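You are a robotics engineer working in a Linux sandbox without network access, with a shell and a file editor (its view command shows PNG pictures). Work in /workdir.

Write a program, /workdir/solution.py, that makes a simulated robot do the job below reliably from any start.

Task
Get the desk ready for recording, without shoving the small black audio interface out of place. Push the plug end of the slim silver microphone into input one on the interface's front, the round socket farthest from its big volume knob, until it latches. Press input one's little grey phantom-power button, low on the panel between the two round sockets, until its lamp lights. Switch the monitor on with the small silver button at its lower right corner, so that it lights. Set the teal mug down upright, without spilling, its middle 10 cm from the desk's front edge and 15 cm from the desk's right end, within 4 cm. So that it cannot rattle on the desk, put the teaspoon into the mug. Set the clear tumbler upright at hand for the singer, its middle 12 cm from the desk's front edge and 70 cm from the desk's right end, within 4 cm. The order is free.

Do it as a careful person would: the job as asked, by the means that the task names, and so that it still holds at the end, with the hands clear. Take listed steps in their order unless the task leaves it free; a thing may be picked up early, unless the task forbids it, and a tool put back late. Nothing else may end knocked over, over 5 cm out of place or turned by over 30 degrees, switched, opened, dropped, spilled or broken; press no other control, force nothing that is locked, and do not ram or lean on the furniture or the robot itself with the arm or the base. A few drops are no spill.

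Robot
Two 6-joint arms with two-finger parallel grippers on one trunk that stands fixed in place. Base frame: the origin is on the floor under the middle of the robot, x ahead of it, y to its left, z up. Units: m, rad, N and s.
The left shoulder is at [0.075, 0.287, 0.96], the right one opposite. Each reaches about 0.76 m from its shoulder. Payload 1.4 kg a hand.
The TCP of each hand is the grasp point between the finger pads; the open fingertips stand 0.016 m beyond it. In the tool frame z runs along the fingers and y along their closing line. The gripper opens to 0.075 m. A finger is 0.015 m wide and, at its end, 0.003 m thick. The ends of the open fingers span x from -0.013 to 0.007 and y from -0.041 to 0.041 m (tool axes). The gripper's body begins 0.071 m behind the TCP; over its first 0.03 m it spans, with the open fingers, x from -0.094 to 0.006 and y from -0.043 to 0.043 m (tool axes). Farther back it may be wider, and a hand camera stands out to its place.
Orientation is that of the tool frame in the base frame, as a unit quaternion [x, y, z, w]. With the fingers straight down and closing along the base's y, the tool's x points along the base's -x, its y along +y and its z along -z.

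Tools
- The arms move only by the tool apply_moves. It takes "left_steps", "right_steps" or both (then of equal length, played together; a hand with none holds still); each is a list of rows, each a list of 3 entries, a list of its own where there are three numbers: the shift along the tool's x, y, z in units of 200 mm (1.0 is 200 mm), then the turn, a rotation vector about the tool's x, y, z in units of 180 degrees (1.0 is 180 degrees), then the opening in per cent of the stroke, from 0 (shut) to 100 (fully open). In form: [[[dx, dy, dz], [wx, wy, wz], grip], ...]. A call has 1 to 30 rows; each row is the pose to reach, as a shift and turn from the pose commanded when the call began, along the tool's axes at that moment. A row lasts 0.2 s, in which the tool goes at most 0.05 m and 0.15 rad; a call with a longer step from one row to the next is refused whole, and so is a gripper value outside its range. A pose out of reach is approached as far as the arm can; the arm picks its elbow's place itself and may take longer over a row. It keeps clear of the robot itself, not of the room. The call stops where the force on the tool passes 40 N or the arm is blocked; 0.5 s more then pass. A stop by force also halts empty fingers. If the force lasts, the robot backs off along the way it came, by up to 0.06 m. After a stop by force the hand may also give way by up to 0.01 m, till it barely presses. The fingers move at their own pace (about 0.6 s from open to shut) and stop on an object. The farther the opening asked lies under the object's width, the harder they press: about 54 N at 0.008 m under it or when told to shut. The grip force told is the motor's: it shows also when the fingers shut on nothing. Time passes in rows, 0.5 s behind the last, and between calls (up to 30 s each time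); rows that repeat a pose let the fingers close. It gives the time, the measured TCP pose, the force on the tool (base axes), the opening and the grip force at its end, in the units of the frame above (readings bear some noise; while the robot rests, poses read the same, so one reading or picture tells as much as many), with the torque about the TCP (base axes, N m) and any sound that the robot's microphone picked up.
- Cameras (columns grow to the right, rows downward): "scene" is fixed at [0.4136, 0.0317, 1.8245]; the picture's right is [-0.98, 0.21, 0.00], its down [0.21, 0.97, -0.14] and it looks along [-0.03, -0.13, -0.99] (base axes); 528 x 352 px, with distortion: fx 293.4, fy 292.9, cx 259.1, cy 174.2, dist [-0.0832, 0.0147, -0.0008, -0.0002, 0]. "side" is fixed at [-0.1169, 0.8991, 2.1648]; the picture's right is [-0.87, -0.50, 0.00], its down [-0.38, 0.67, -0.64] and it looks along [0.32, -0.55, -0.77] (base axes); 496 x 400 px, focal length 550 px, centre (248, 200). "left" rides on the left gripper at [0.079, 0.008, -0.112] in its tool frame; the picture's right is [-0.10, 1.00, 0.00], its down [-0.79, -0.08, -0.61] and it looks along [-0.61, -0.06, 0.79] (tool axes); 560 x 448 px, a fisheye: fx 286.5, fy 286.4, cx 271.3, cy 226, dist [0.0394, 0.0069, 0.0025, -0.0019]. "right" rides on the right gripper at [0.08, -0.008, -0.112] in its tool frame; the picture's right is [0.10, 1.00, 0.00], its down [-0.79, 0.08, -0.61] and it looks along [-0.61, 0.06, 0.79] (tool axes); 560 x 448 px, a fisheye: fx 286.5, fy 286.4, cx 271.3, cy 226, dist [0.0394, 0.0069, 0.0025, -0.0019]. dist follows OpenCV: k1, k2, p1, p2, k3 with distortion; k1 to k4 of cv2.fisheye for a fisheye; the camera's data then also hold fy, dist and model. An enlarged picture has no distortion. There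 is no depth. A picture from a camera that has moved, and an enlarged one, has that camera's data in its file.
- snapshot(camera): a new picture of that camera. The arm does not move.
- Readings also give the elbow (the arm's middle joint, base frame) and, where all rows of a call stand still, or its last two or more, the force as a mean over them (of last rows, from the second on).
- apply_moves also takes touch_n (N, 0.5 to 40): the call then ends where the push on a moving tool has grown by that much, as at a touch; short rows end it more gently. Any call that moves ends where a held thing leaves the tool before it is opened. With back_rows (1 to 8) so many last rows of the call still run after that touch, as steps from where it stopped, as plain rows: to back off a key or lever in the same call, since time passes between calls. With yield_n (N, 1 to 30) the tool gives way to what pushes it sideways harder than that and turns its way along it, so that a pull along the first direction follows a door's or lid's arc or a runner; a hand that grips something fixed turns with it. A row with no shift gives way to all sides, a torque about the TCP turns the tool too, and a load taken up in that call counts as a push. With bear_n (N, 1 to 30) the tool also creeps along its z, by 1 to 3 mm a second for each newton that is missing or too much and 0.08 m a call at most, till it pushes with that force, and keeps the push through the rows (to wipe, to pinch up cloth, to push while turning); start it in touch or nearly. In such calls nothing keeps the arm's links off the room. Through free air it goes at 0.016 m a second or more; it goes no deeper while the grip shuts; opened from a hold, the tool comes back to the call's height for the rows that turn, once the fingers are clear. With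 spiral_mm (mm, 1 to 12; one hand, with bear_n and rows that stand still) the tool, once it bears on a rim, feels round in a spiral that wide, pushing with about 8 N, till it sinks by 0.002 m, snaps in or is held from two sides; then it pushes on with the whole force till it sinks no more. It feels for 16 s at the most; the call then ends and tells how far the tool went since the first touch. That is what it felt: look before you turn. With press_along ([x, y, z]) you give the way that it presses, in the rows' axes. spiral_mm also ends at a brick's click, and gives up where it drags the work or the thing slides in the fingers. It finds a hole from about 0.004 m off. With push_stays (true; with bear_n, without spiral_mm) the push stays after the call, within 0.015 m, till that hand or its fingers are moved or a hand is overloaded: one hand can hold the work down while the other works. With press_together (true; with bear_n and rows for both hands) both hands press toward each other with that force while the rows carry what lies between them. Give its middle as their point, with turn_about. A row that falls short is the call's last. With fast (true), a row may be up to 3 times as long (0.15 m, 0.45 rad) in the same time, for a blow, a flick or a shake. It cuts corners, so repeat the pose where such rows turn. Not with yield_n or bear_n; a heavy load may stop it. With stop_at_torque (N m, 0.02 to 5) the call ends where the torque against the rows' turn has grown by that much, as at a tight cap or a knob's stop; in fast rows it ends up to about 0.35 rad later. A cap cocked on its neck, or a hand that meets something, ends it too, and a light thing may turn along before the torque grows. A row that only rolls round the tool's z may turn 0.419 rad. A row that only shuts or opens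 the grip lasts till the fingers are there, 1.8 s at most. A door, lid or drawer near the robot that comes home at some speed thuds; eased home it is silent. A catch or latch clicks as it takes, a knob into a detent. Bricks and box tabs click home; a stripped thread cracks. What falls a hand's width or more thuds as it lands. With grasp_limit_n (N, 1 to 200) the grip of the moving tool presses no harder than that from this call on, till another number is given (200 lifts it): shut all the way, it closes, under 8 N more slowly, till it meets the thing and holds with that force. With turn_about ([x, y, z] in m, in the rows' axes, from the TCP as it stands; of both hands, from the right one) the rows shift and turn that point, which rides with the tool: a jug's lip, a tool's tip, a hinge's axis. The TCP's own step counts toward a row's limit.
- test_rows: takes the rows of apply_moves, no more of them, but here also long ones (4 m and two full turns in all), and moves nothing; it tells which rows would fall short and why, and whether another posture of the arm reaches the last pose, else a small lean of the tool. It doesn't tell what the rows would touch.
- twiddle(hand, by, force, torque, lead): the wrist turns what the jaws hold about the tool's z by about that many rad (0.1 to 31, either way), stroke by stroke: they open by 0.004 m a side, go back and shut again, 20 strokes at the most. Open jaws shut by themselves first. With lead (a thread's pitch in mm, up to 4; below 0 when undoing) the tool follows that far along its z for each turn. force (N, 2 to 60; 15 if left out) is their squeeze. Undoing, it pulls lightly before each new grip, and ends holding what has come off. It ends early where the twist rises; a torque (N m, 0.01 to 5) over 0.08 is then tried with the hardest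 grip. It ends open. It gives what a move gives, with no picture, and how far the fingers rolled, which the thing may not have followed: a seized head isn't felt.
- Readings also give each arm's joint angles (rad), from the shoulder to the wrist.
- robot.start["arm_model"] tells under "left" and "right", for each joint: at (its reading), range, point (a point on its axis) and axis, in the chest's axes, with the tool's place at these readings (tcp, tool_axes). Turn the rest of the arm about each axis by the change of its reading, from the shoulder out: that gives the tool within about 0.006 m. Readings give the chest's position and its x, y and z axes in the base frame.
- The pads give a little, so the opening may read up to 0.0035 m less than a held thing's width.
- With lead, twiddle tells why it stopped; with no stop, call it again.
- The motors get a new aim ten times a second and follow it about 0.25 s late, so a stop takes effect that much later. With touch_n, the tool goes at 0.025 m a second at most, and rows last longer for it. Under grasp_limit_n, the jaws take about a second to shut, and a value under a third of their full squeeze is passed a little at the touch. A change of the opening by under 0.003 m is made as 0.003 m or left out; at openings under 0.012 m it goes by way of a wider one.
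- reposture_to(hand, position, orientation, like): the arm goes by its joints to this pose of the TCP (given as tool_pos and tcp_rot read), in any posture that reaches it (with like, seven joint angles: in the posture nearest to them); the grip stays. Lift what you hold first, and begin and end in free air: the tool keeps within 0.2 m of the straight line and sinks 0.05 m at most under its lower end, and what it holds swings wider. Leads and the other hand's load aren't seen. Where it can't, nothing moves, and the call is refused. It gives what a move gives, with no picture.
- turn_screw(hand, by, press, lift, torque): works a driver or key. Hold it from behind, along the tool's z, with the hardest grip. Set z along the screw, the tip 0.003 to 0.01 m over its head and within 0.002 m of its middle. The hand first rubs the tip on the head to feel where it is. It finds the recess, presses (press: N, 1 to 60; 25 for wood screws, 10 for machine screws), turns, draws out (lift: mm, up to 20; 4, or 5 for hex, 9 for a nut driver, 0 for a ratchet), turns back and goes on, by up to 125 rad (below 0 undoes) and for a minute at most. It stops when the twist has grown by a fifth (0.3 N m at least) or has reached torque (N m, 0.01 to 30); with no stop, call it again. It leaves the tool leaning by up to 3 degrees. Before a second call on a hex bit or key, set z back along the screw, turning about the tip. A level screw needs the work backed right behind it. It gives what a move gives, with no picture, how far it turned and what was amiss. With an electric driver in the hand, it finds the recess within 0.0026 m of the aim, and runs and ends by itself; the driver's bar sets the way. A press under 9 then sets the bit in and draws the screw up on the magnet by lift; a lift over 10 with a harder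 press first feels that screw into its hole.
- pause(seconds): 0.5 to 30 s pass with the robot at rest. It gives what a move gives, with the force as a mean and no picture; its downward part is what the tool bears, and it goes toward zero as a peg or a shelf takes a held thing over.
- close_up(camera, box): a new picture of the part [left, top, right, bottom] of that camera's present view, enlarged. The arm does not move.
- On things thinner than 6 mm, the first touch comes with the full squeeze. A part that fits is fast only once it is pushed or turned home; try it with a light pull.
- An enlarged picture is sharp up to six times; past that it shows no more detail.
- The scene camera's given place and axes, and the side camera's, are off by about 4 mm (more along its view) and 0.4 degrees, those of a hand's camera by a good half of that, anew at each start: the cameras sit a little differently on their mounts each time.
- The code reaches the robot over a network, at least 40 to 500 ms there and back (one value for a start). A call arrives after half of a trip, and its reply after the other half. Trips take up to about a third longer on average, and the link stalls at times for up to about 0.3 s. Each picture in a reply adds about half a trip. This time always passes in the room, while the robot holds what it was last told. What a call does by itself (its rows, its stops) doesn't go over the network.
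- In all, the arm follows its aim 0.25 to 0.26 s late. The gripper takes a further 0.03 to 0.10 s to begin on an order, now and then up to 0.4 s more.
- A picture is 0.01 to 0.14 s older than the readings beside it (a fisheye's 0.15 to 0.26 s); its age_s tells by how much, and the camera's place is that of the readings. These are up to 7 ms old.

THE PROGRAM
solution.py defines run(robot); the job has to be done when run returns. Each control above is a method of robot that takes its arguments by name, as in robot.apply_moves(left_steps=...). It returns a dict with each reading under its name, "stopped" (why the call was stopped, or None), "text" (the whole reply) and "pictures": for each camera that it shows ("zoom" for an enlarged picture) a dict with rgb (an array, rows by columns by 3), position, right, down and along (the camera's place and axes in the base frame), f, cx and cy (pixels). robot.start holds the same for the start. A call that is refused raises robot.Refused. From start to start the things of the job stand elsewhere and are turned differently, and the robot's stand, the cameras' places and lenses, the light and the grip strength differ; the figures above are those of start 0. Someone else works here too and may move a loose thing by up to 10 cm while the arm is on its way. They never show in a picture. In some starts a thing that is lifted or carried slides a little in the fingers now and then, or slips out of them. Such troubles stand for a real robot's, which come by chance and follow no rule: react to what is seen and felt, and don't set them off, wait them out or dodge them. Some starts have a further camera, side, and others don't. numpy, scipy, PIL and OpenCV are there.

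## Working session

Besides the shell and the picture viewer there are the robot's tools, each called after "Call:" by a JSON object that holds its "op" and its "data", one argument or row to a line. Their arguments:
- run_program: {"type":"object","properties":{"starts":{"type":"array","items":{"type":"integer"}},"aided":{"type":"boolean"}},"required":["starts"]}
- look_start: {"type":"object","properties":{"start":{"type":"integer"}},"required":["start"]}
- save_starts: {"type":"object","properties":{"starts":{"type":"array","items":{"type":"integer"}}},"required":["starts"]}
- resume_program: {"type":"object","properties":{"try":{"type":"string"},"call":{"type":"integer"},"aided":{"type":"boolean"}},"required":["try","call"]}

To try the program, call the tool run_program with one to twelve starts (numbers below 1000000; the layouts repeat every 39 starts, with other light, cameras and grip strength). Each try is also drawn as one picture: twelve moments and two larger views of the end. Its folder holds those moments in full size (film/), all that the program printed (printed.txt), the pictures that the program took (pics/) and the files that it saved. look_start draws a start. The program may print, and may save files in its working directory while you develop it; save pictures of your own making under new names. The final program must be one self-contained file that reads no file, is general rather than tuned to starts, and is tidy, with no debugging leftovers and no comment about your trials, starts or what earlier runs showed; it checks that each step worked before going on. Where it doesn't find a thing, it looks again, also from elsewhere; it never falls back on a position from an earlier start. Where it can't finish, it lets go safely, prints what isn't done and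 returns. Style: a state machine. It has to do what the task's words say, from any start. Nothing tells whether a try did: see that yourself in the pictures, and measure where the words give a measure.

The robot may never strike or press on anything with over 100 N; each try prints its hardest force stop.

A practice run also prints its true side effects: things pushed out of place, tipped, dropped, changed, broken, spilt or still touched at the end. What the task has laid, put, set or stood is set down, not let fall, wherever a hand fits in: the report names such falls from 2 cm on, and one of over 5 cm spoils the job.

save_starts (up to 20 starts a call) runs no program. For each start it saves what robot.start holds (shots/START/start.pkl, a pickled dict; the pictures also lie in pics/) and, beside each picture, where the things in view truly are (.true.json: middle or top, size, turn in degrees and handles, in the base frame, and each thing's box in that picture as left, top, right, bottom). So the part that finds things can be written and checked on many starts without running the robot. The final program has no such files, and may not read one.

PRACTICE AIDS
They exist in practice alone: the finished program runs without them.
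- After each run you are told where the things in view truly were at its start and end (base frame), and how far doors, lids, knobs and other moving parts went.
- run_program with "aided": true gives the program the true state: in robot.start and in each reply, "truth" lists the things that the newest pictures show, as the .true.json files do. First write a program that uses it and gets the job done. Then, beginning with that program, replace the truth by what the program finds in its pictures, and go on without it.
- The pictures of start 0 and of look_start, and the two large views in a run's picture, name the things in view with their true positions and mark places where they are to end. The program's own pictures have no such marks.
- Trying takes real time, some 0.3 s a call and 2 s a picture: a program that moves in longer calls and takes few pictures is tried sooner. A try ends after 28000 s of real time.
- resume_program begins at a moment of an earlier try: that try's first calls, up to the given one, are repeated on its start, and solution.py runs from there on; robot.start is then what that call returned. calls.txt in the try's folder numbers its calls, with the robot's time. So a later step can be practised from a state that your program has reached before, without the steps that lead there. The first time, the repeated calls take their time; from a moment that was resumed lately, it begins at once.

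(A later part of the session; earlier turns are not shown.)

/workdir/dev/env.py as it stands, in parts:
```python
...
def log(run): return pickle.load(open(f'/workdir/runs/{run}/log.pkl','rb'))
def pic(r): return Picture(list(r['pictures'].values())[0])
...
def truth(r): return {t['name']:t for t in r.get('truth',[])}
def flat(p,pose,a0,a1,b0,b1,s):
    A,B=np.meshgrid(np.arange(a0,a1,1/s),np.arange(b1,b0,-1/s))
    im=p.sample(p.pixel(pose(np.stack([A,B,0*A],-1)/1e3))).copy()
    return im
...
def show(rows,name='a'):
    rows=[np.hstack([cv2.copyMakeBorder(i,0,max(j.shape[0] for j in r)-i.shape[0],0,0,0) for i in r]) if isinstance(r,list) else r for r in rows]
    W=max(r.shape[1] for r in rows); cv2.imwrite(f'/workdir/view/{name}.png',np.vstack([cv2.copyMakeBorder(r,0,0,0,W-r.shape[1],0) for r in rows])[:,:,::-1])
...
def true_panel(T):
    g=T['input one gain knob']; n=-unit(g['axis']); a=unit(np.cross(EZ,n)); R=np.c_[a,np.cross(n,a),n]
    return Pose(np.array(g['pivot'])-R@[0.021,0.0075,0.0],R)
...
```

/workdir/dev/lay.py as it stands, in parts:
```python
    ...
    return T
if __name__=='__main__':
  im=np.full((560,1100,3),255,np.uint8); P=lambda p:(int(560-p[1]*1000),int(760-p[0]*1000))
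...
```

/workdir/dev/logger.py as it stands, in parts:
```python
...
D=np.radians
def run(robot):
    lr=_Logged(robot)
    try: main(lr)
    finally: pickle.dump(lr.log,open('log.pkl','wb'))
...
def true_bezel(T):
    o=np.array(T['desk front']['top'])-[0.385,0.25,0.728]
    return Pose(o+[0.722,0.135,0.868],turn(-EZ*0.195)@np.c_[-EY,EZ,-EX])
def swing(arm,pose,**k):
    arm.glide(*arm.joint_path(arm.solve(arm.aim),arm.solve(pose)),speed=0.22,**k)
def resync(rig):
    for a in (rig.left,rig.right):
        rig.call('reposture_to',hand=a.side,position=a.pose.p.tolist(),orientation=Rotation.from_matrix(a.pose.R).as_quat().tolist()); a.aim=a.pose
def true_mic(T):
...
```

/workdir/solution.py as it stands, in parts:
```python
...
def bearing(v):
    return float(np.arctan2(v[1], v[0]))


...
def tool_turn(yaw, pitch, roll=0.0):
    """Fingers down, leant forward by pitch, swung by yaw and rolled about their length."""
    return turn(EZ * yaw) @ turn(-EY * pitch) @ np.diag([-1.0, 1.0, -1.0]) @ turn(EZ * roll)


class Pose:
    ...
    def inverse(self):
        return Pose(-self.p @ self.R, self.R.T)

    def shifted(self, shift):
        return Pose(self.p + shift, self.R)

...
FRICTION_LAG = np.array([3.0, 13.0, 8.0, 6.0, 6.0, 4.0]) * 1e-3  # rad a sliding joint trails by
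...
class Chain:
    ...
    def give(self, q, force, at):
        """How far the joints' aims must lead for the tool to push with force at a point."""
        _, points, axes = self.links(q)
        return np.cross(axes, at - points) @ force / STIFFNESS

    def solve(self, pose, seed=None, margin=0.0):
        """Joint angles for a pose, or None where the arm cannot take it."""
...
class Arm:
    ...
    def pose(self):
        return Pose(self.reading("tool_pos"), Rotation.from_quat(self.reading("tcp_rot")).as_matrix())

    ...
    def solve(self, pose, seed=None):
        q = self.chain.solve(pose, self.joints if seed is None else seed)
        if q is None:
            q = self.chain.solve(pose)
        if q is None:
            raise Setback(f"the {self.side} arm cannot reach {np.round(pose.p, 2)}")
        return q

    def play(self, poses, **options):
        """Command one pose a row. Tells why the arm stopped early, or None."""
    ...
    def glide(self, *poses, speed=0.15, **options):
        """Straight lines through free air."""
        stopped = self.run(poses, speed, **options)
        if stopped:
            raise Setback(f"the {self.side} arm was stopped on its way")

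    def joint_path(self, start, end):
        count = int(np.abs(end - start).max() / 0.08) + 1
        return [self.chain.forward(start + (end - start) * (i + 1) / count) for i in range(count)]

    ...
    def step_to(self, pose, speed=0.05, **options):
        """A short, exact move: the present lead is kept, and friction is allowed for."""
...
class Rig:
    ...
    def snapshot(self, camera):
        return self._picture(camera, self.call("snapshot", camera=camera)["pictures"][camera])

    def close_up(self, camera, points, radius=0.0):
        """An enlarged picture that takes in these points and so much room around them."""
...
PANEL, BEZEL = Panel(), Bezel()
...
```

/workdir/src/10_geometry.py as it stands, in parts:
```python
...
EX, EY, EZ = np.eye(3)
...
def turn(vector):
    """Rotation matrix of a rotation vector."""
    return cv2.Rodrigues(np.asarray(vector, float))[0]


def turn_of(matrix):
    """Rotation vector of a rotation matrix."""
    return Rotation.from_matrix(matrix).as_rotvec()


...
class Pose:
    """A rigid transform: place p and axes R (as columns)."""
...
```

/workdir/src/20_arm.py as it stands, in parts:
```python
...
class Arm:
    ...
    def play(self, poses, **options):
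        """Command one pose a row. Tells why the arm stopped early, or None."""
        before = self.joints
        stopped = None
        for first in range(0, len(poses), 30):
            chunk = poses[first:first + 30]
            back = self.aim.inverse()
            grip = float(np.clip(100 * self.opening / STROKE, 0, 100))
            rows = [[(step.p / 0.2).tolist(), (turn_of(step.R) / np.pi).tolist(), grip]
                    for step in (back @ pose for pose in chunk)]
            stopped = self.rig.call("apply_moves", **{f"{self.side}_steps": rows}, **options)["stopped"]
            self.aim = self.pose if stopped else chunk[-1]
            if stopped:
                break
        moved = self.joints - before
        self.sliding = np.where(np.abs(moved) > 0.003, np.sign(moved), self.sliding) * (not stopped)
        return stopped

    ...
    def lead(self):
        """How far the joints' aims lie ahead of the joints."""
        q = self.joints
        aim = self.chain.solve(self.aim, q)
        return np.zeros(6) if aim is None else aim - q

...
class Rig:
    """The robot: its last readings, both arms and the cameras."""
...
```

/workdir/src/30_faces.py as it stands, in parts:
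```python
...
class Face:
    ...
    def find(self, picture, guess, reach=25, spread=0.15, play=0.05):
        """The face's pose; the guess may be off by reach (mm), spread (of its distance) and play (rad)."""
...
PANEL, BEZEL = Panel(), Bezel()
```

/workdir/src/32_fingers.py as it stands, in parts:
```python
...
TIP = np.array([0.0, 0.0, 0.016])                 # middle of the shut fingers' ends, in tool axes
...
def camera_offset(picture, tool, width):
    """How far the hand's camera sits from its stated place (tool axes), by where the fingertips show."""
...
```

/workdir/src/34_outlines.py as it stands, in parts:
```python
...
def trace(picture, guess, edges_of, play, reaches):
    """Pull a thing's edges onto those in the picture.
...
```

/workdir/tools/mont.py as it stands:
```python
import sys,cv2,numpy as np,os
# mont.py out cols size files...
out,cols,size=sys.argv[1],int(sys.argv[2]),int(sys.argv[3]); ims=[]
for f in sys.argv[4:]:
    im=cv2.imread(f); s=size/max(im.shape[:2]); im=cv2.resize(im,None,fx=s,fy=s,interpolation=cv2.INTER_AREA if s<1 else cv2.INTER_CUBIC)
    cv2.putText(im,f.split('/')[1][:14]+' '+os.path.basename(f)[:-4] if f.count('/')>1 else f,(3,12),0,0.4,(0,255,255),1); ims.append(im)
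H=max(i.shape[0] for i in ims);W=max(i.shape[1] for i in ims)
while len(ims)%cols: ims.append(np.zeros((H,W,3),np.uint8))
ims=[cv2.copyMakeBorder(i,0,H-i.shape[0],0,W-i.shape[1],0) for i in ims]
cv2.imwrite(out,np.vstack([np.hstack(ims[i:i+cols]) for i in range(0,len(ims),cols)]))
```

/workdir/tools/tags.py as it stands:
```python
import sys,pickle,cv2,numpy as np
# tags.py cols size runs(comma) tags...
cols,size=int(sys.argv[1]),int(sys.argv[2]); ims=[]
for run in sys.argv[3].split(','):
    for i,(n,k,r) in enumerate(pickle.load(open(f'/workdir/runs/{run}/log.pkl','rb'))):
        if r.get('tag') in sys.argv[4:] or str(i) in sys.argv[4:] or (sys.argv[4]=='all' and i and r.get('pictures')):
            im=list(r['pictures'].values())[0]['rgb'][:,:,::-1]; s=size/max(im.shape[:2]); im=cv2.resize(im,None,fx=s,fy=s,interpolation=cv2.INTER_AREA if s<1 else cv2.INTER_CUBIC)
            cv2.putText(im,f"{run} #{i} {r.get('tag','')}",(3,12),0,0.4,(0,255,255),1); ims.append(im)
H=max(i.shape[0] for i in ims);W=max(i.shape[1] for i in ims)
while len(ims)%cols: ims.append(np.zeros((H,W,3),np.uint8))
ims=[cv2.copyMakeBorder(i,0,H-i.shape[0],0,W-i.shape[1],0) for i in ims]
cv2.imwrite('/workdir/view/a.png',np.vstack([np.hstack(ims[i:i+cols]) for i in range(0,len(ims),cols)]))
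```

Call:
{"op": "run_program", "data": {
  "starts": [0],
  "aided": true
}}

```text
start 0: the program ran to its end; ended at 94 s after 55 calls; force stops 1, the hardest at 40 N; side effects: interface is still touched; mic is still touched; picture: runs/010_start0/film.png
truly, at the start (base frame, m): audio interface middle [0.555, -0.057, 0.761], turned -84.0 degrees; mug middle [0.394, -0.339, 0.775], turned 103.0 degrees; desk front top [0.385, 0.25, 0.728], turned -90.0 degrees; teaspoon middle [0.336, -0.147, 0.735], turned 14.0 degrees; tumbler middle [0.449, 0.307, 0.774], turned -91.0 degrees; condenser microphone middle [0.332, 0.2, 0.738], turned -90.0 degrees; input one gain knob middle [0.48, 0.003, 0.78], turned to 0.0 degrees (shut 0.0, open 270.0); input two gain knob middle [0.484, -0.04, 0.781], turned to 0.0 degrees (shut 0.0, open 270.0); monitor mix knob middle [0.487, -0.059, 0.78], turned to 135.0 degrees (shut 0.0, open 270.0); main volume knob middle [0.492, -0.129, 0.776], turned to 45.0 degrees (shut 0.0, open 270.0); memory card middle [0.546, 0.182, 0.729], turned -78.0 degrees; headphone volume knob middle [0.497, -0.158, 0.783], turned to 0.0 degrees (shut 0.0, open 270.0); headphone plug middle [0.502, -0.158, 0.755], turned -84.0 degrees
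truly, at the end (base frame, m): audio interface middle [0.558, -0.043, 0.751], turned -91.0 degrees; input one phantom power button middle [0.493, 0.026, 0.741], slid to -0.0 (shut 0.0, open 0.002); mug middle [0.394, -0.339, 0.775], turned 103.0 degrees; desk front top [0.385, 0.25, 0.728], turned -90.0 degrees; teaspoon middle [0.336, -0.147, 0.735], turned 14.0 degrees; tumbler middle [0.449, 0.307, 0.774], turned -91.0 degrees; condenser microphone middle [0.405, 0.05, 0.756], turned -92.0 degrees; input two release tab middle [0.489, 0.004, 0.767], turned to -0.0 degrees (shut 0.0, open 30.0); input two gain knob middle [0.487, -0.017, 0.759], turned to 0.0 degrees (shut 0.0, open 270.0); input one gain knob middle [0.488, 0.026, 0.759], turned to 0.0 degrees (shut 0.0, open 270.0); input one release tab middle [0.49, 0.047, 0.766], turned to -0.0 degrees (shut 0.0, open 30.0); input two phantom power button middle [0.492, -0.017, 0.742], slid to -0.0 (shut 0.0, open 0.002); monitor mix knob middle [0.487, -0.036, 0.759], turned to 135.0 degrees (shut 0.0, open 270.0); main volume knob middle [0.484, -0.107, 0.754], turned to 45.0 degrees (shut 0.0, open 270.0); headphone volume knob middle [0.484, -0.136, 0.762], turned to 0.0 degrees (shut 0.0, open 270.0); headphone plug middle [0.495, -0.146, 0.742], turned -92.0 degrees
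truly, parts that move: input one gain knob turns from 0 (shut) to 270 (open) degrees: 0 at the start, 0 to 0 on the way, 0 at the end; input two gain knob turns from 0 (shut) to 270 (open) degrees: 0 at the start, 0 to 0 on the way, 0 at the end; monitor mix knob turns from 0 (shut) to 270 (open) degrees: 135 at the start, 135 to 135 on the way, 135 at the end; main volume knob turns from 0 (shut) to 270 (open) degrees: 45 at the start, 45 to 45 on the way, 45 at the end; headphone volume knob turns from 0 (shut) to 270 (open) degrees: 0 at the start, 0 to 0 on the way, 0 at the end; left mouse button slides from 0 (shut) to 1 (open) mm: -0 at the start, -0 to -0 on the way, -0 at the end; scroll wheel turns from 0 (shut) to 360 (open) degrees: 0 at the start, 0 to 0 on the way, 0 at the end; right mouse button slides from 0 (shut) to 1 (open) mm: -0 at the start, -0 to -0 on the way, -0 at the end
left cam None
right cam None
hold pitch 30 lead [ 0.0018  0.0207 -0.0061  0.0026 -0.0042 -0.0032] [-0.7 -0.9  1.7]
3 None [-10.2915  -5.8091   1.7203] [-2.89 -1.27  0.2 ] 2.8 
5 None [-9.8774 -0.5664 -6.6094] [-5.46 -2.48  7.71] 2.2 
8 stopped in row 8 (right hand): the force on the tool passed its limit at 40 N (the readings are from after the stop); the commanded pose is now the measured one [ -0.4078  10.8064 -10.6887] [-3.07 -0.07  9.95] 2.2 
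12 None [ -2.8417   7.9861 -14.8448] [ 0.69  1.08 12.44] 1.5 
16 None [ -4.0993   6.5237 -15.5928] [ 2.4   1.56 16.98] 1.4 
16 None [ -4.0993   6.4237 -15.5928] [ 1.81  1.76 17.18] 1.4 
tip [27.2487 21.7699 51.4372] [-1.6  1.   2.5] [-1.9 -1.5 18.7]
tip [ 4.9012  4.1418 17.1756] [-1.2  1.3  2.1] [-2.7 -0.8 19. ]
tip [ 0.1093 -0.9642  9.4893] [-1.1  0.9  1.5] [-3.7 -0.7 18.8]
0 None tip [0.6 0.7 0.6] read [0.5 0.6 0.2] [-0.5934 -0.8289  1.3359] 0.001 [0.558, -0.043, 0.751] click
2 None tip [ 0.8  0.8 -0.3] read [-0.2  1.  -0.9] [ 0.191  -3.2899  2.0633] 0.0015 [0.558, -0.043, 0.751] 
4 None tip [ 0.7  0.6 -0.1] read [-0.5  1.3 -1.3] [-0.1646 -3.1643  3.0148] 0.0015 [0.558, -0.043, 0.751] 
6 None tip [ 0.6  0.6 -0.1] read [-0.8  1.5 -2. ] [ 0.4677 -1.6992  4.5737] 0.0015 [0.558, -0.043, 0.751] 
8 None tip [ 0.8  0.6 -0.3] read [-1.   1.9 -2.6] [-0.8219 -3.9635  7.1542] 0.0015 [0.558, -0.043, 0.751] 


mic [0.4159 0.2029 0.7324] 0.9548387096774194
mic [0.4161 0.2022 0.7332] 0.9588235294117647
miss [-1.6857  1.3858  0.3942]
0.0184
in hand [-0.9331  2.5814 -3.6115] [ 0.833   0.1243 -5.1982] 0.9058823529411765
  rel up,left,out [ 1.89 -1.02 37.61] [ 0.2 -0.  -1.6] 0.87 [-2.4288  0.9862  2.4776] [0.558, -0.043, 0.751]
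  rel up,left,out [ 2.03 -3.02 12.86] [-0.3 -0.6  0.9] 0.85 [-0.7399  1.285   1.6405] [0.558, -0.043, 0.751]
  rel up,left,out [-0.61  2.57 13.13] [ 0.2  0.2 -0.3] 0.85 [-0.8168  0.5637  3.1297] [0.558, -0.043, 0.751]
  rel up,left,out [ 0.04 -1.8   7.11] [-0.2 -0.3 -0. ] 0.8 [-3.5477  1.7777  5.3126] [0.558, -0.043, 0.751]
  rel up,left,out [ 1.06 -0.14  2.53] [ 0.1 -0.1  0.4] 0.84 [-1.7923  2.0867  2.8798] [0.558, -0.043, 0.751]
```

```bash
cd /workdir && python - <<'E'
exec(open('/workdir/dev/env.py').read())
print([(i,r['tag']) for i,(n,k,r) in enumerate(log('010_start0')) if 'tag' in r])
E
python tools/tags.py 4 370 010_start0 4 6 21 24 35 45 47 55
```

```text
[(4, 'cal'), (6, 'cal'), (17, '48'), (19, '48'), (21, '48'), (24, '48p'), (26, '48p'), (28, '48p'), (30, '48p'), (32, '48p'), (35, '48p'), (39, 'mic'), (41, 'mic'), (45, 'mic'), (47, 'ins'), (49, 'ins'), (51, 'ins'), (53, 'ins'), (55, 'ins')]
```

View /workdir/view/a.png

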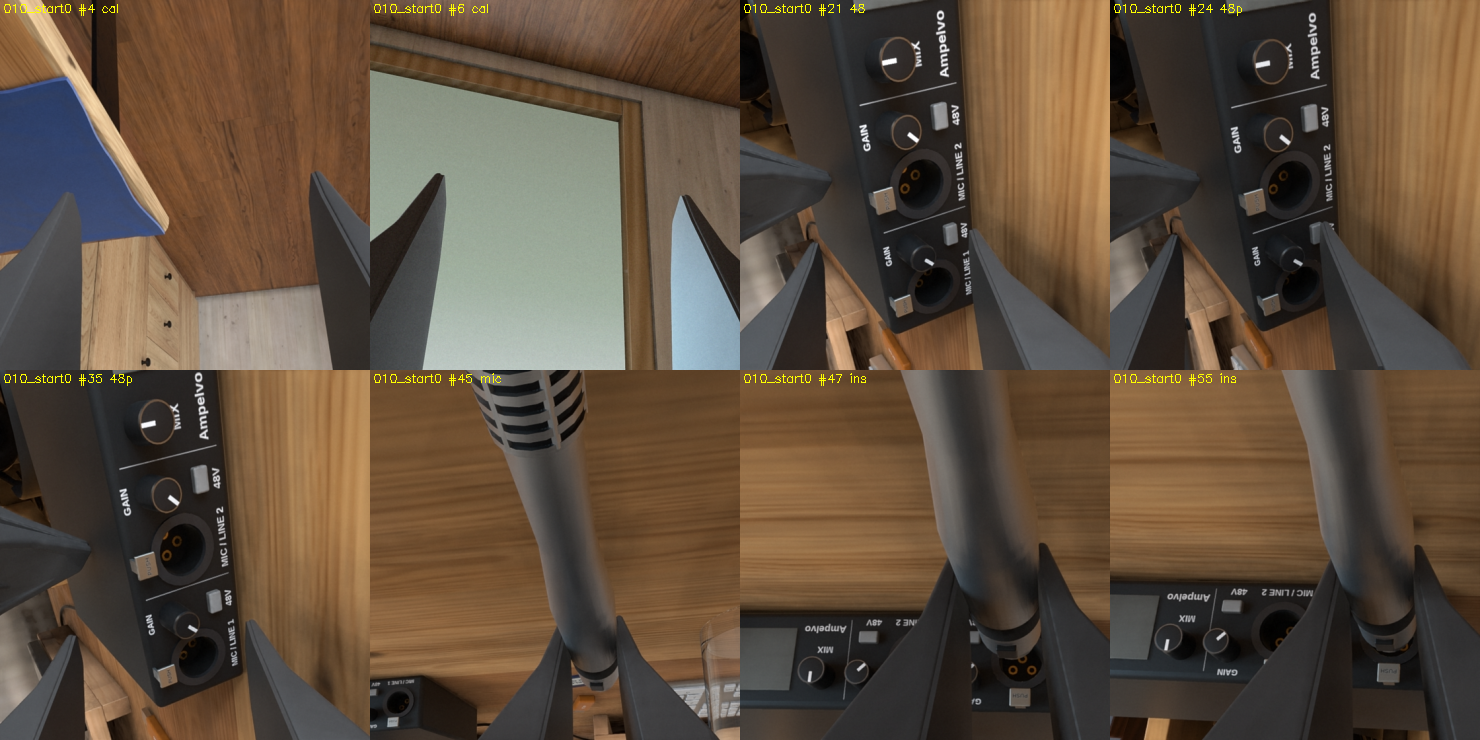

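```bash
cd /workdir && cat > dev/t.py <<'E'
exec(open('/workdir/dev/env.py').read())
Lg=log('010_start0'); ims=[]
T=truth(Lg[0][2]); P=true_panel(T); P=Pose(P.p-[0.003,0,0.0205],turn(turn_of(np.c_[P.R[:,0],EZ,np.cross(P.R[:,0],EZ)])))
for i in (17,19,35):
    p=pic(Lg[i][2]); P=PANEL.find(p,P); ims.append(flat(p,P,-18,130,-24,24,6))
p=pic(Lg[47][2]); P=PANEL.find(p,P); ims.append(flat(p,P,-18,130,-24,24,6))
show(ims)
print(Lg[23][2]['text'][:300]); print([t for t in Lg[35][2]['truth'] if 'one' in t['name']])
E
python dev/t.py
```

```text
time: 51.5
left_tool_pos: [0.4917, 0.0252, 0.7704]
left_tcp_rot: [-0.552, 0.637, -0.407, 0.353]
left_wrist_force: [-3.8, 0.5, 3.6]
left_mean force: [-3.54, 1.21, 3.59]
left_moment: [-0.04, -0.05, 0.09]
left_gripper_width: 0.0551
left_gripper_force: 0.0
left_joint angles: [0.628, 0.923, 0.0, 2.217, -
[{'name': 'input one phantom power button', 'centre': [0.493, 0.026, 0.741], 'handles': [[0.492, 0.026, 0.741]], 'moves': 'slides', 'axis': [1.0, -0.02, 0.0], 'now': -0.0, 'shut_open': [0.0, 0.002]}, {'name': 'input one gain knob', 'centre': [0.488, 0.026, 0.759], 'handles': [[0.487, 0.026, 0.759]], 'moves': 'turns', 'axis': [1.0, -0.02, 0.0], 'pivot': [0.495, 0.026, 0.759], 'now': 0.0, 'shut_open': [0.0, 270.0]}, {'name': 'input one release tab', 'centre': [0.49, 0.047, 0.766], 'handles': [[0.489, 0.047, 0.765]], 'moves': 'turns', 'axis': [-0.02, -1.0, 0.02], 'pivot': [0.49, 0.047, 0.769], 'now': -0.0, 'shut_open': [0.0, 30.0]}, {'name': 'headphone volume knob', 'centre': [0.484, -0.136, 0.762], 'handles': [[0.483, -0.136, 0.762]], 'moves': 'turns', 'axis': [1.0, -0.02, 0.0], 'pivot': [0.491, -0.136, 0.762], 'now': 0.0, 'shut_open': [0.0, 270.0]}, {'name': 'headphone plug', 'centre': [0.495, -0.146, 0.742], 'size': [0.01, 0.03, 0.046], 'yaw':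 -92.0, 'tilt': 90, 'foot_top_z': [0.734, 0.75]}]
```

View /workdir/view/a.png

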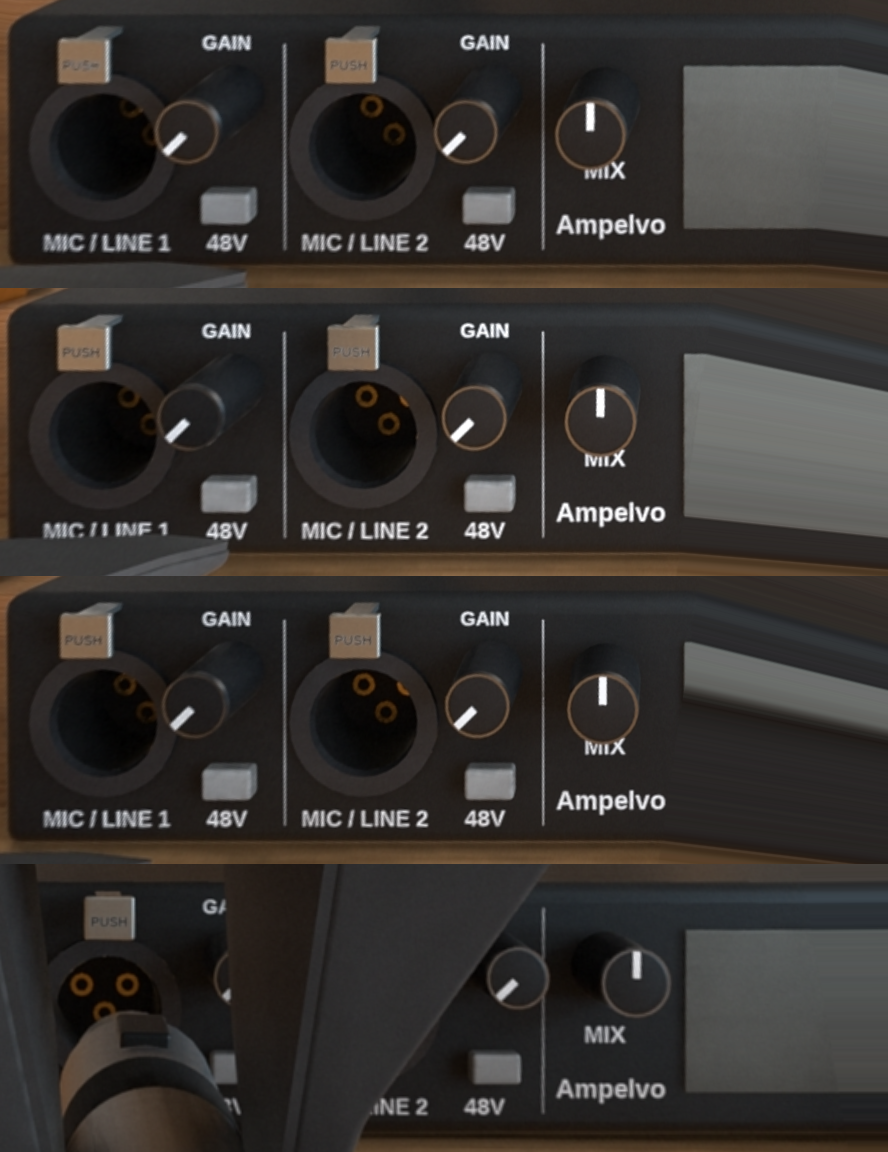

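```bash
cd /workdir && ls runs/010_start0 runs/010_start0/film; python - <<'E'
exec(open('/workdir/dev/env.py').read())
Lg=log('010_start0')
for i in (21,24,26,28,30,32,35,47,49,55):
    rgb=pic(Lg[i][2]).rgb.astype(int); r,g,b=np.moveaxis(rgb,-1,0)
    print(i,((r>g+60)&(abs(g-b)<30)).sum(),((g>r+25)).sum(),((b>r+50)).sum())
names=set()
for n,k,r in Lg: names|=set(truth(r))
print(names)
print(Lg[23][2]['text'][-700:])
E
python tools/mont.py view/a.png 2 740 $(ls runs/010_start0/film/* | tail -2)
```

```text
runs/010_start0:
calls.txt
film
film.png
log.pkl
pics
printed.txt
solution.py

runs/010_start0/film:
00_0s.png
01_7s.png
02_23s.png
03_32s.png
04_41s.png
05_47s.png
06_58s.png
07_63s.png
08_72s.png
09_78s.png
10_92s.png
11_94s.png
21 0 0 0
24 0 0 0
26 0 0 0
28 0 0 0
30 0 0 0
32 0 0 0
35 0 0 0
47 0 0 0
49 0 0 0
55 0 0 0
{'mouse pad', 'desk front', 'keypad point key', 'enter key', 'tumbler', 'right mouse button', 'right speaker power switch', 'input two gain knob', 'headphone plug', 'main volume knob', 'condenser microphone', 'input one release tab', 'headphone volume knob', 'wireless mouse', 'input two phantom power button', 'monitor mix knob', 'mug', 'input one phantom power button', 'input two release tab', 'input one gain knob', 'audio interface', 'memory card', 'scroll wheel', 'headphone cord', 'left mouse button', 'teaspoon', 'usb stick', 'keypad plus key'}
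gripper_force: 0.0
left_joint angles: [0.628, 0.923, 0.0, 2.217, -1.087, 2.009, 1.789]
left_elbow: [0.2459, 0.164, 1.119]
right_tool_pos: [0.536, -0.0051, 0.7821]
right_tcp_rot: [-0.499, 0.826, 0.145, 0.218]
right_wrist_force: [-2.7, -1.0, 17.8]
right_mean force: [-2.36, -1.14, 17.84]
right_moment: [0.1, -0.15, -0.03]
right_gripper_width: 0.0
right_gripper_force: 0.1
right_joint angles: [0.504, 1.061, 0.0, 1.047, 0.592, 1.269, -0.517]
right_elbow: [0.279, -0.1792, 1.0891]
left joints allow a turn about the tool's z of: [1.745, -0.175]
chest position: [-0.0003, 0.0, 0.9601]
chest axes: [[1.0, 0.0, 0.0004], [0.0, 1.0, 0.0], [-0.0004, 0.0, 1.0]]
heard: click
stops so far: 1, the hardest at 40 N
```

View /workdir/view/a.png

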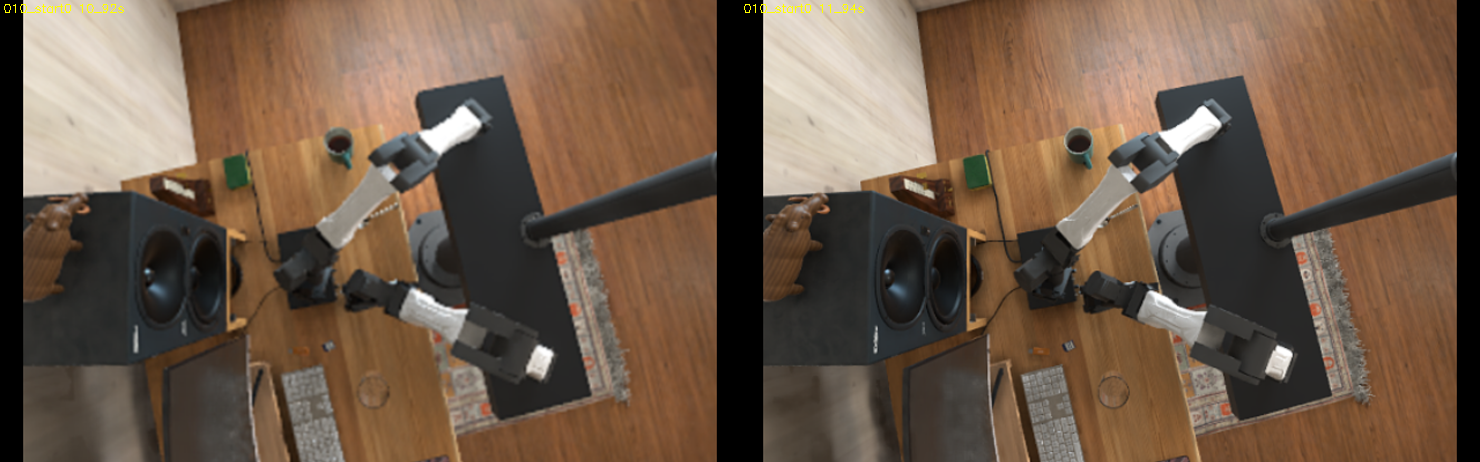

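```bash
cd /workdir && cat > dev/jl.py <<'E'
exec(open('/workdir/dev/env.py').read())
def replay(run,side):
    Lg=log(run)
    class RB: start=Lg[0][2]
    a=Rig(RB).arms[side]; rig=a.rig; out=[]
    for i,(n,k,r) in enumerate(Lg):
        if 'left_tool_pos' not in r: continue
        rig.reply=r
        if n=='reposture_to' and k['hand']==side: a.aim=Pose(k['position'],Rotation.from_quat(k['orientation']).as_matrix())
        if n=='apply_moves' and side+'_steps' in k:
            row=k[side+'_steps'][-1]; a.aim=a.pose if r['stopped'] else a.aim@Pose(np.array(row[0])*0.2,turn(np.array(row[1])*np.pi))
            q=a.joints; out.append((i,q,q+a.lead(),a.force,len(k[side+'_steps']),a.pose))
    return out
if __name__=='__main__':
    o=replay(sys.argv[1],sys.argv[2]); f=lambda v:' '.join('%6.1f'%x for x in v*1e3)
    for (i0,q0,a0,*_),(i,q,a,F,n,p) in zip(o,o[1:]):
        if i>=int(sys.argv[3]) and np.abs(a-a0).max()<0.3: print('%3d'%i,n,'daim',f(a-a0),'| dq',f(q-q0),'| lead',f(a-q))
E
python dev/jl.py 010_start0 left 15
```

```text
 18 8 daim -127.6  113.6  -67.3 -101.5 -121.0  -80.1 | dq -121.1  110.9  -65.6  -97.1 -116.3  -76.5 | lead   -2.4   16.6    4.7  -28.7   -3.9   -5.0
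 20 3 daim  -19.3   12.9  -23.0   30.3   -9.3   -5.5 | dq  -20.2   14.3  -25.9   21.6  -11.5   -4.3 | lead   -1.6   15.2    7.6  -19.9   -1.7   -6.2
 22 2 daim   -8.5    2.5  -17.9   11.6   -6.1   -6.0 | dq   -7.8    3.8  -20.2   10.5   -6.0   -6.1 | lead   -2.2   14.0    9.9  -18.8   -1.8   -6.1
 23 3 daim   -8.7    3.6  -16.0   12.7   -7.2   -4.0 | dq   -5.0    2.2  -11.1    6.9   -3.0   -3.8 | lead   -5.8   15.4    5.0  -13.0   -6.0   -6.3
 25 4 daim   -6.6   -4.3   -7.7  -21.6   16.3    2.8 | dq   -2.9    2.4   -0.8   -6.3   -1.6   -3.5 | lead   -9.6    8.8   -1.8  -28.3   12.0   -0.0
 27 4 daim   -6.6   -4.3   -7.7  -21.4   16.2    2.7 | dq   -0.2   -0.4   -0.8    1.6    2.9    4.9 | lead  -16.0    4.9   -8.8  -51.3   25.3   -2.2
 29 4 daim   -6.6   -4.3   -7.7  -21.4   16.0    2.9 | dq   -0.8    0.3   -1.4    0.1    0.8   -1.6 | lead  -21.8    0.3  -15.0  -72.9   40.5    2.3
 31 4 daim   -6.6   -4.3   -7.6  -21.4   15.9    2.8 | dq   -1.4   -0.1   -0.5    0.1   -0.5    5.5 | lead  -27.0   -3.9  -22.1  -94.4   56.9   -0.4
 33 11 daim   26.3   17.2   30.7   85.8  -64.4  -11.2 | dq    3.7    1.9    0.6    2.0   -5.0  -10.2 | lead   -4.4   11.5    8.0  -10.6   -2.5   -1.4
 34 7 daim   55.2  -84.1  112.8  -21.4   48.6   33.9 | dq   47.4  -67.9  101.9    1.1   41.7   30.2 | lead    3.5   -4.8   18.9  -33.1    4.3    2.3
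 40 7 daim  -19.6  168.6   40.3 -203.7  -13.7  -20.1 | dq  -12.4  170.8   45.0 -202.8   -7.8  -14.7 | lead   -9.4   12.0   14.7  -25.8   -9.4   -9.6
 42 3 daim   -5.0  103.0    0.9 -111.3   -4.8   -3.7 | dq   -6.6   96.8    0.9  -96.2   -3.2   -1.3 | lead   -7.8   18.3   14.7  -41.0  -11.0  -12.1
 43 2 daim   -0.0   -0.0   -0.0    0.0   -0.0    0.0 | dq   -3.6    0.2   -0.4   -2.5   -7.9   -3.7 | lead   -4.2   18.0   15.1  -38.5   -3.1   -8.4
 44 7 daim    0.0 -196.7  -18.9  215.6    0.0   -0.0 | dq    1.5 -167.7  -11.5  200.0    0.9   -0.5 | lead   -5.8  -11.0    7.8  -22.9   -4.0   -7.9
 48 4 daim  -48.1   33.4  -41.9  -26.9  -54.4  -35.6 | dq  -49.6   38.0  -54.5  -23.7  -55.1  -39.5 | lead   -5.0   -1.8   18.8  -33.5   -7.2   -6.0
 50 2 daim   -3.4    8.1  -17.5   39.3   18.1   -2.6 | dq   -4.9    3.2   -7.6   27.1    8.8   -2.5 | lead   -3.4    3.2    8.9  -21.3    2.2   -6.1
 52 2 daim   -5.5   13.4  -24.6    4.2  -18.0   -6.7 | dq   -2.1   16.5  -27.9    3.9   -7.9   -7.1 | lead   -6.8    0.0   12.2  -20.9   -7.9   -5.8
 54 2 daim  -10.1    7.2  -16.7   12.0   -5.8   -3.8 | dq  -14.7    3.3  -14.7    9.7  -13.7   -6.8 | lead   -2.2    3.9   10.2  -18.6   -0.0   -2.7
```

```bash
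cd /workdir
cat > dev/c1.py <<'E'
def heard(rig): return rig.reply.get('heard','')
def calibrate(rig,arm):
    pic=rig.close_up(arm.side,arm.pose([[0.005,-0.04,0.013],[0.005,0.04,0.013]]),0.016)
    o=camera_offset(pic,arm.pose,arm.width); print(arm.side,'cam',None if o is None else o*1e3)
    if o is not None: arm.mount=arm.mount.shifted(o)
def lean(arm,q,force,at,speed=0.04,**k):
    aim=np.clip(q+arm.chain.give(arm.joints,force,at),arm.chain.low,arm.chain.high)
    return arm.run(arm.joint_path(arm.solve(arm.aim),aim),speed,spin=0.25,rest=2,**k)
def hold(rig,P,N,robot):
    R=rig.right; R.opening=0
    spot=P([0.035,0.0215,-0.05])
    for pitch in range(30,60,5):
        Rm=tool_turn(D(62),D(pitch)); p=Pose(spot-Rm@TIP,Rm)
        if R.chain.solve(p.shifted([0.01,0.01,0.03]),margin=0.05) is not None: break
    swing(R,p.shifted([0,0,0.12])); R.glide(p.shifted([0,0,0.03]),p.shifted([0,0,0.015]),speed=0.08,rest=1)
    f0=R.force; print('hold pitch',pitch,f0)
    a0=R.aim
    for i in range(1,12):
        R.run([a0.shifted([0,0,-0.005*i])],0.03,rest=2); print(i,((R.pose(TIP)-spot)*1e3).round(1),R.force-f0,heard(rig))
        if (R.force-f0)[2]>5.5: break
    for i in range(3):
        st=lean(R,R.solve(R.aim),-(N-(R.force-f0)[2])*EZ*0.7,R.pose(TIP)); print(st,((R.pose(TIP)-spot)*1e3).round(1),R.force-f0)
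def approach(arm,pose,back,lead=None,rows=3,**k):
    q=arm.solve(pose); way=q-arm.solve(pose.shifted(back),q); way=np.sign(way)*np.maximum(np.abs(way),0.012+2*FRICTION_LAG)
    aim=q+(arm.lead() if lead is None else lead); F=arm.chain.forward
    arm.run([F(aim-way)],0.06,rest=1); arm.play([F(aim-way*(1-(i+1)/rows)) for i in range(rows)]+[F(aim)],**k)
    return (arm.pose.p-pose.p)*1e3
E
cat > dev/e8.py <<'E'
def main(robot):
    rig=Rig(robot); T=truth(robot.start); L,R=rig.left,rig.right
    def tag(t): robot.log[-1][2]['tag']=t
    resync(rig)
    for a in (L,R): swing(a,Pose([0.0,a.sign*0.66,1.02],tool_turn(a.sign*D(100),D(-15)))); calibrate(rig,a); tag('cal')
    P=true_panel(T)
    hold(rig,P,16,robot)
    P=Pose(P.p-[0.003,0,0.0205],turn(turn_of(np.c_[P.R[:,0],EZ,np.cross(P.R[:,0],EZ)])))
    L.opening=0.055; tip=np.array([0,0.055/2+0.0015,0.016])
    Rm=tool_turn(bearing(-P.R[:,2])-D(14),D(65),D(-90))
    at=lambda P,gap: Pose(P(PANEL.button+[0.002,0,gap])-Rm@tip,Rm)
    swing(L,at(P,0.04).shifted([0,0,0.13])); L.glide(at(P,0.04).shifted([0,0,0.015]),rest=1)
    for gap in (0.02,0.010):
        pic=rig.close_up('left',P([0.04,0,0]),0.06); tag('48'); P=PANEL.find(pic,P); print(truth(robot.log[-1][2]).get('audio interface'))
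        L.step_to(at(P,gap),rest=1)
    rs=np.random.RandomState(0)
    for rows in (2,4,7):
      print('rows',rows)
      for i in range(5): print(approach(L,at(P,0.008).shifted(rs.randn(3)*0.001),P.R[:,2]*0.010,rows=rows).round(1),(L.lead()*1e3).round(0))
    for i in range(2):
        print(approach(L,at(P,0.003),P.R[:,2]*0.010))
        q=L.solve(at(P,-0.001))+L.lead()
        lean(L,q,-3*P.R[:,2],L.pose(tip)); print('press',heard(rig),(P.inverse()(L.pose(tip))-PANEL.button)*1e3)
        L.glide(at(P,0.03).shifted([0,0,0.012]),speed=0.05,rest=1); print('back',heard(rig)); rig.close_up('left',P([0.08,0,0]),0.1); tag('48p')
        approach(L,at(P,0.008),P.R[:,2]*0.010)
    L.glide(at(P,0.06).shifted([0,0,0.13]))
    B=true_bezel(T); L.opening=0; Rm=tool_turn(D(-14),D(80),D(-90)); at=lambda B,gap: Pose(B(BEZEL.button+[0,0,gap])-Rm@TIP,Rm)
    swing(L,at(B,0.1).shifted([0,0,0.03])); L.glide(at(B,0.05),rest=1)
    for gap in (0.02,0.006):
        pic=rig.close_up('left',B([0.01,0,0]),0.05); tag('mon'); B=BEZEL.find(pic,B); print(approach(L,at(B,gap),B.R[:,2]*0.01))
    q=L.solve(at(B,-0.001))+L.lead()
    for f in (1,3,5):
        lean(L,q,-f*B.R[:,2],L.pose(TIP)); print('press',heard(rig),(B.inverse()(L.pose(TIP))-BEZEL.button)*1e3,L.force); rig.snapshot('left'); print(truth(robot.log[-1][2]).get('monitor power button',{}).get('now'))
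    L.glide(at(B,0.05),speed=0.05,rest=1); rig.close_up('left',B([0.01,0,0]),0.05); tag('mon'); rig.snapshot('left'); tag('mon')
    rig.close_up('left',P([0.08,0,0]),0.1) if 0 else None
E
cat src/*.py dev/logger.py dev/c1.py dev/e8.py > solution.py
```

```text
(no output)
```

Call:
{"op": "run_program", "data": {
  "starts": [3],
  "aided": true
}}

```text
start 3: the program crashed; ended at 2 s after 2 calls; force stops 0; side effects: none; picture: runs/011_start3/film.png
truly, at the start (base frame, m): audio interface middle [0.555, -0.057, 0.761], turned -84.0 degrees; mug middle [0.483, -0.253, 0.775], turned -113.0 degrees; desk front top [0.385, 0.25, 0.728], turned -90.0 degrees; teaspoon middle [0.317, -0.22, 0.735], turned -112.0 degrees; tumbler middle [0.419, 0.319, 0.774], turned 52.0 degrees; condenser microphone middle [0.332, 0.2, 0.738], turned -90.0 degrees; input one gain knob middle [0.48, 0.003, 0.78], turned to 0.0 degrees (shut 0.0, open 270.0); input two gain knob middle [0.484, -0.04, 0.781], turned to 0.0 degrees (shut 0.0, open 270.0); monitor mix knob middle [0.487, -0.059, 0.78], turned to 135.0 degrees (shut 0.0, open 270.0); memory card middle [0.546, 0.182, 0.729], turned -78.0 degrees; enter key middle [0.584, 0.24, 0.736], slid to -0.0 (shut 0.0, open 0.002); keypad point key middle [0.584, 0.258, 0.736], slid to -0.0 (shut 0.0, open 0.002); main volume knob middle [0.492, -0.129, 0.776], turned to 45.0 degrees (shut 0.0, open 270.0); keypad zero key middle [0.583, 0.284, 0.736], slid to -0.0 (shut 0.0, open 0.002); keypad equals key middle [0.603, 0.241, 0.738], slid to -0.0 (shut 0.0, open 0.002); keypad three key middle [0.603, 0.258, 0.738], slid to -0.0 (shut 0.0, open 0.002)
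truly, at the end (base frame, m): audio interface middle [0.555, -0.057, 0.761], turned -84.0 degrees; mug middle [0.483, -0.253, 0.775], turned -113.0 degrees; desk front top [0.385, 0.25, 0.728], turned -90.0 degrees; teaspoon middle [0.317, -0.22, 0.735], turned -112.0 degrees; tumbler middle [0.419, 0.319, 0.774], turned 52.0 degrees; condenser microphone middle [0.332, 0.2, 0.738], turned -90.0 degrees; input one gain knob middle [0.48, 0.003, 0.78], turned to 0.0 degrees (shut 0.0, open 270.0); input two gain knob middle [0.484, -0.04, 0.781], turned to 0.0 degrees (shut 0.0, open 270.0); monitor mix knob middle [0.487, -0.059, 0.78], turned to 135.0 degrees (shut 0.0, open 270.0); memory card middle [0.546, 0.182, 0.729], turned -78.0 degrees; enter key middle [0.584, 0.24, 0.736], slid to -0.0 (shut 0.0, open 0.002); keypad point key middle [0.584, 0.258, 0.736], slid to -0.0 (shut 0.0, open 0.002); main volume knob middle [0.492, -0.129, 0.776], turned to 45.0 degrees (shut 0.0, open 270.0); keypad zero key middle [0.583, 0.284, 0.736], slid to -0.0 (shut 0.0, open 0.002); keypad equals key middle [0.603, 0.241, 0.738], slid to -0.0 (shut 0.0, open 0.002); keypad three key middle [0.603, 0.258, 0.738], slid to -0.0 (shut 0.0, open 0.002)
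truly, parts that move: input one gain knob turns from 0 (shut) to 270 (open) degrees: 0 at the start, 0 to 0 on the way, 0 at the end; input two gain knob turns from 0 (shut) to 270 (open) degrees: 0 at the start, 0 to 0 on the way, 0 at the end; monitor mix knob turns from 0 (shut) to 270 (open) degrees: 135 at the start, 135 to 135 on the way, 135 at the end; enter key slides from 0 (shut) to 2 (open) mm: -0 at the start, -0 to -0 on the way, -0 at the end; keypad point key slides from 0 (shut) to 2 (open) mm: -0 at the start, -0 to -0 on the way, -0 at the end; main volume knob turns from 0 (shut) to 270 (open) degrees: 45 at the start, 45 to 45 on the way, 45 at the end; keypad zero key slides from 0 (shut) to 2 (open) mm: -0 at the start, -0 to -0 on the way, -0 at the end; keypad equals key slides from 0 (shut) to 2 (open) mm: -0 at the start, -0 to -0 on the way, -0 at the end
Traceback (most recent call last):
  File "solution.py", line 669, in run
    try: main(lr)
         ~~~~^^^^
  File "solution.py", line 715, in main
    for a in (L,R): swing(a,Pose([0.0,a.sign*0.66,1.02],tool_turn(a.sign*D(100),D(-15)))); calibrate(rig,a); tag('cal')
                    ~~~~~^^^^^^^^^^^^^^^^^^^^^^^^^^^^^^^^^^^^^^^^^^^^^^^^^^^^^^^^^^^^^^^^
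  File "solution.py", line 678, in swing
    arm.glide(*arm.joint_path(arm.solve(arm.aim),arm.solve(pose)),speed=0.22,**k)
                                                 ~~~~~~~~~^^^^^^
  File "solution.py", line 240, in solve
    raise Setback(f"the {self.side} arm cannot reach {np.round(pose.p, 2)}")
<run_path>.Setback: the left arm cannot reach [0.   0.66 1.02]
```

```bash
cd /workdir && cat > dev/t.py <<'E'
exec(open('dev/env.py').read())
st=pickle.load(open('shots/0/start.pkl','rb'))
class RB: start=st
rig=Rig(RB); L,R=rig.left,rig.right
for p,y,pi in (([0.0,0.62,1.0],120,0),([-0.05,0.6,1.0],130,0),([0.0,0.64,1.0],110,-5),([0.0,0.64,0.96],110,-10)):
    print([a.chain.solve(Pose(np.array(p)*[1,a.sign,1],tool_turn(a.sign*D(y),D(pi))),a.joints,0.05) for a in (L,R)])
E
python dev/t.py; sed -i 's/Pose(\[0.0,a.sign\*0.66,1.02\],tool_turn(a.sign\*D(100),D(-15)))/Pose([0.0,a.sign*0.62,1.0],tool_turn(a.sign*D(120),0))/' dev/e8.py; cat src/*.py dev/logger.py dev/c1.py dev/e8.py > solution.py
```

```text
[array([-1.7963,  0.3784,  1.2942,  1.4691,  1.5708,  0.2984]), array([-1.7956,  0.3785,  1.2934,  1.4697,  1.5709,  0.2986])]
[array([-1.964 ,  0.3521,  1.3303,  1.4592,  1.5708,  0.3052]), array([-1.9633,  0.3521,  1.3297,  1.4598,  1.5709,  0.3054])]
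[None, None]
[None, None]
```

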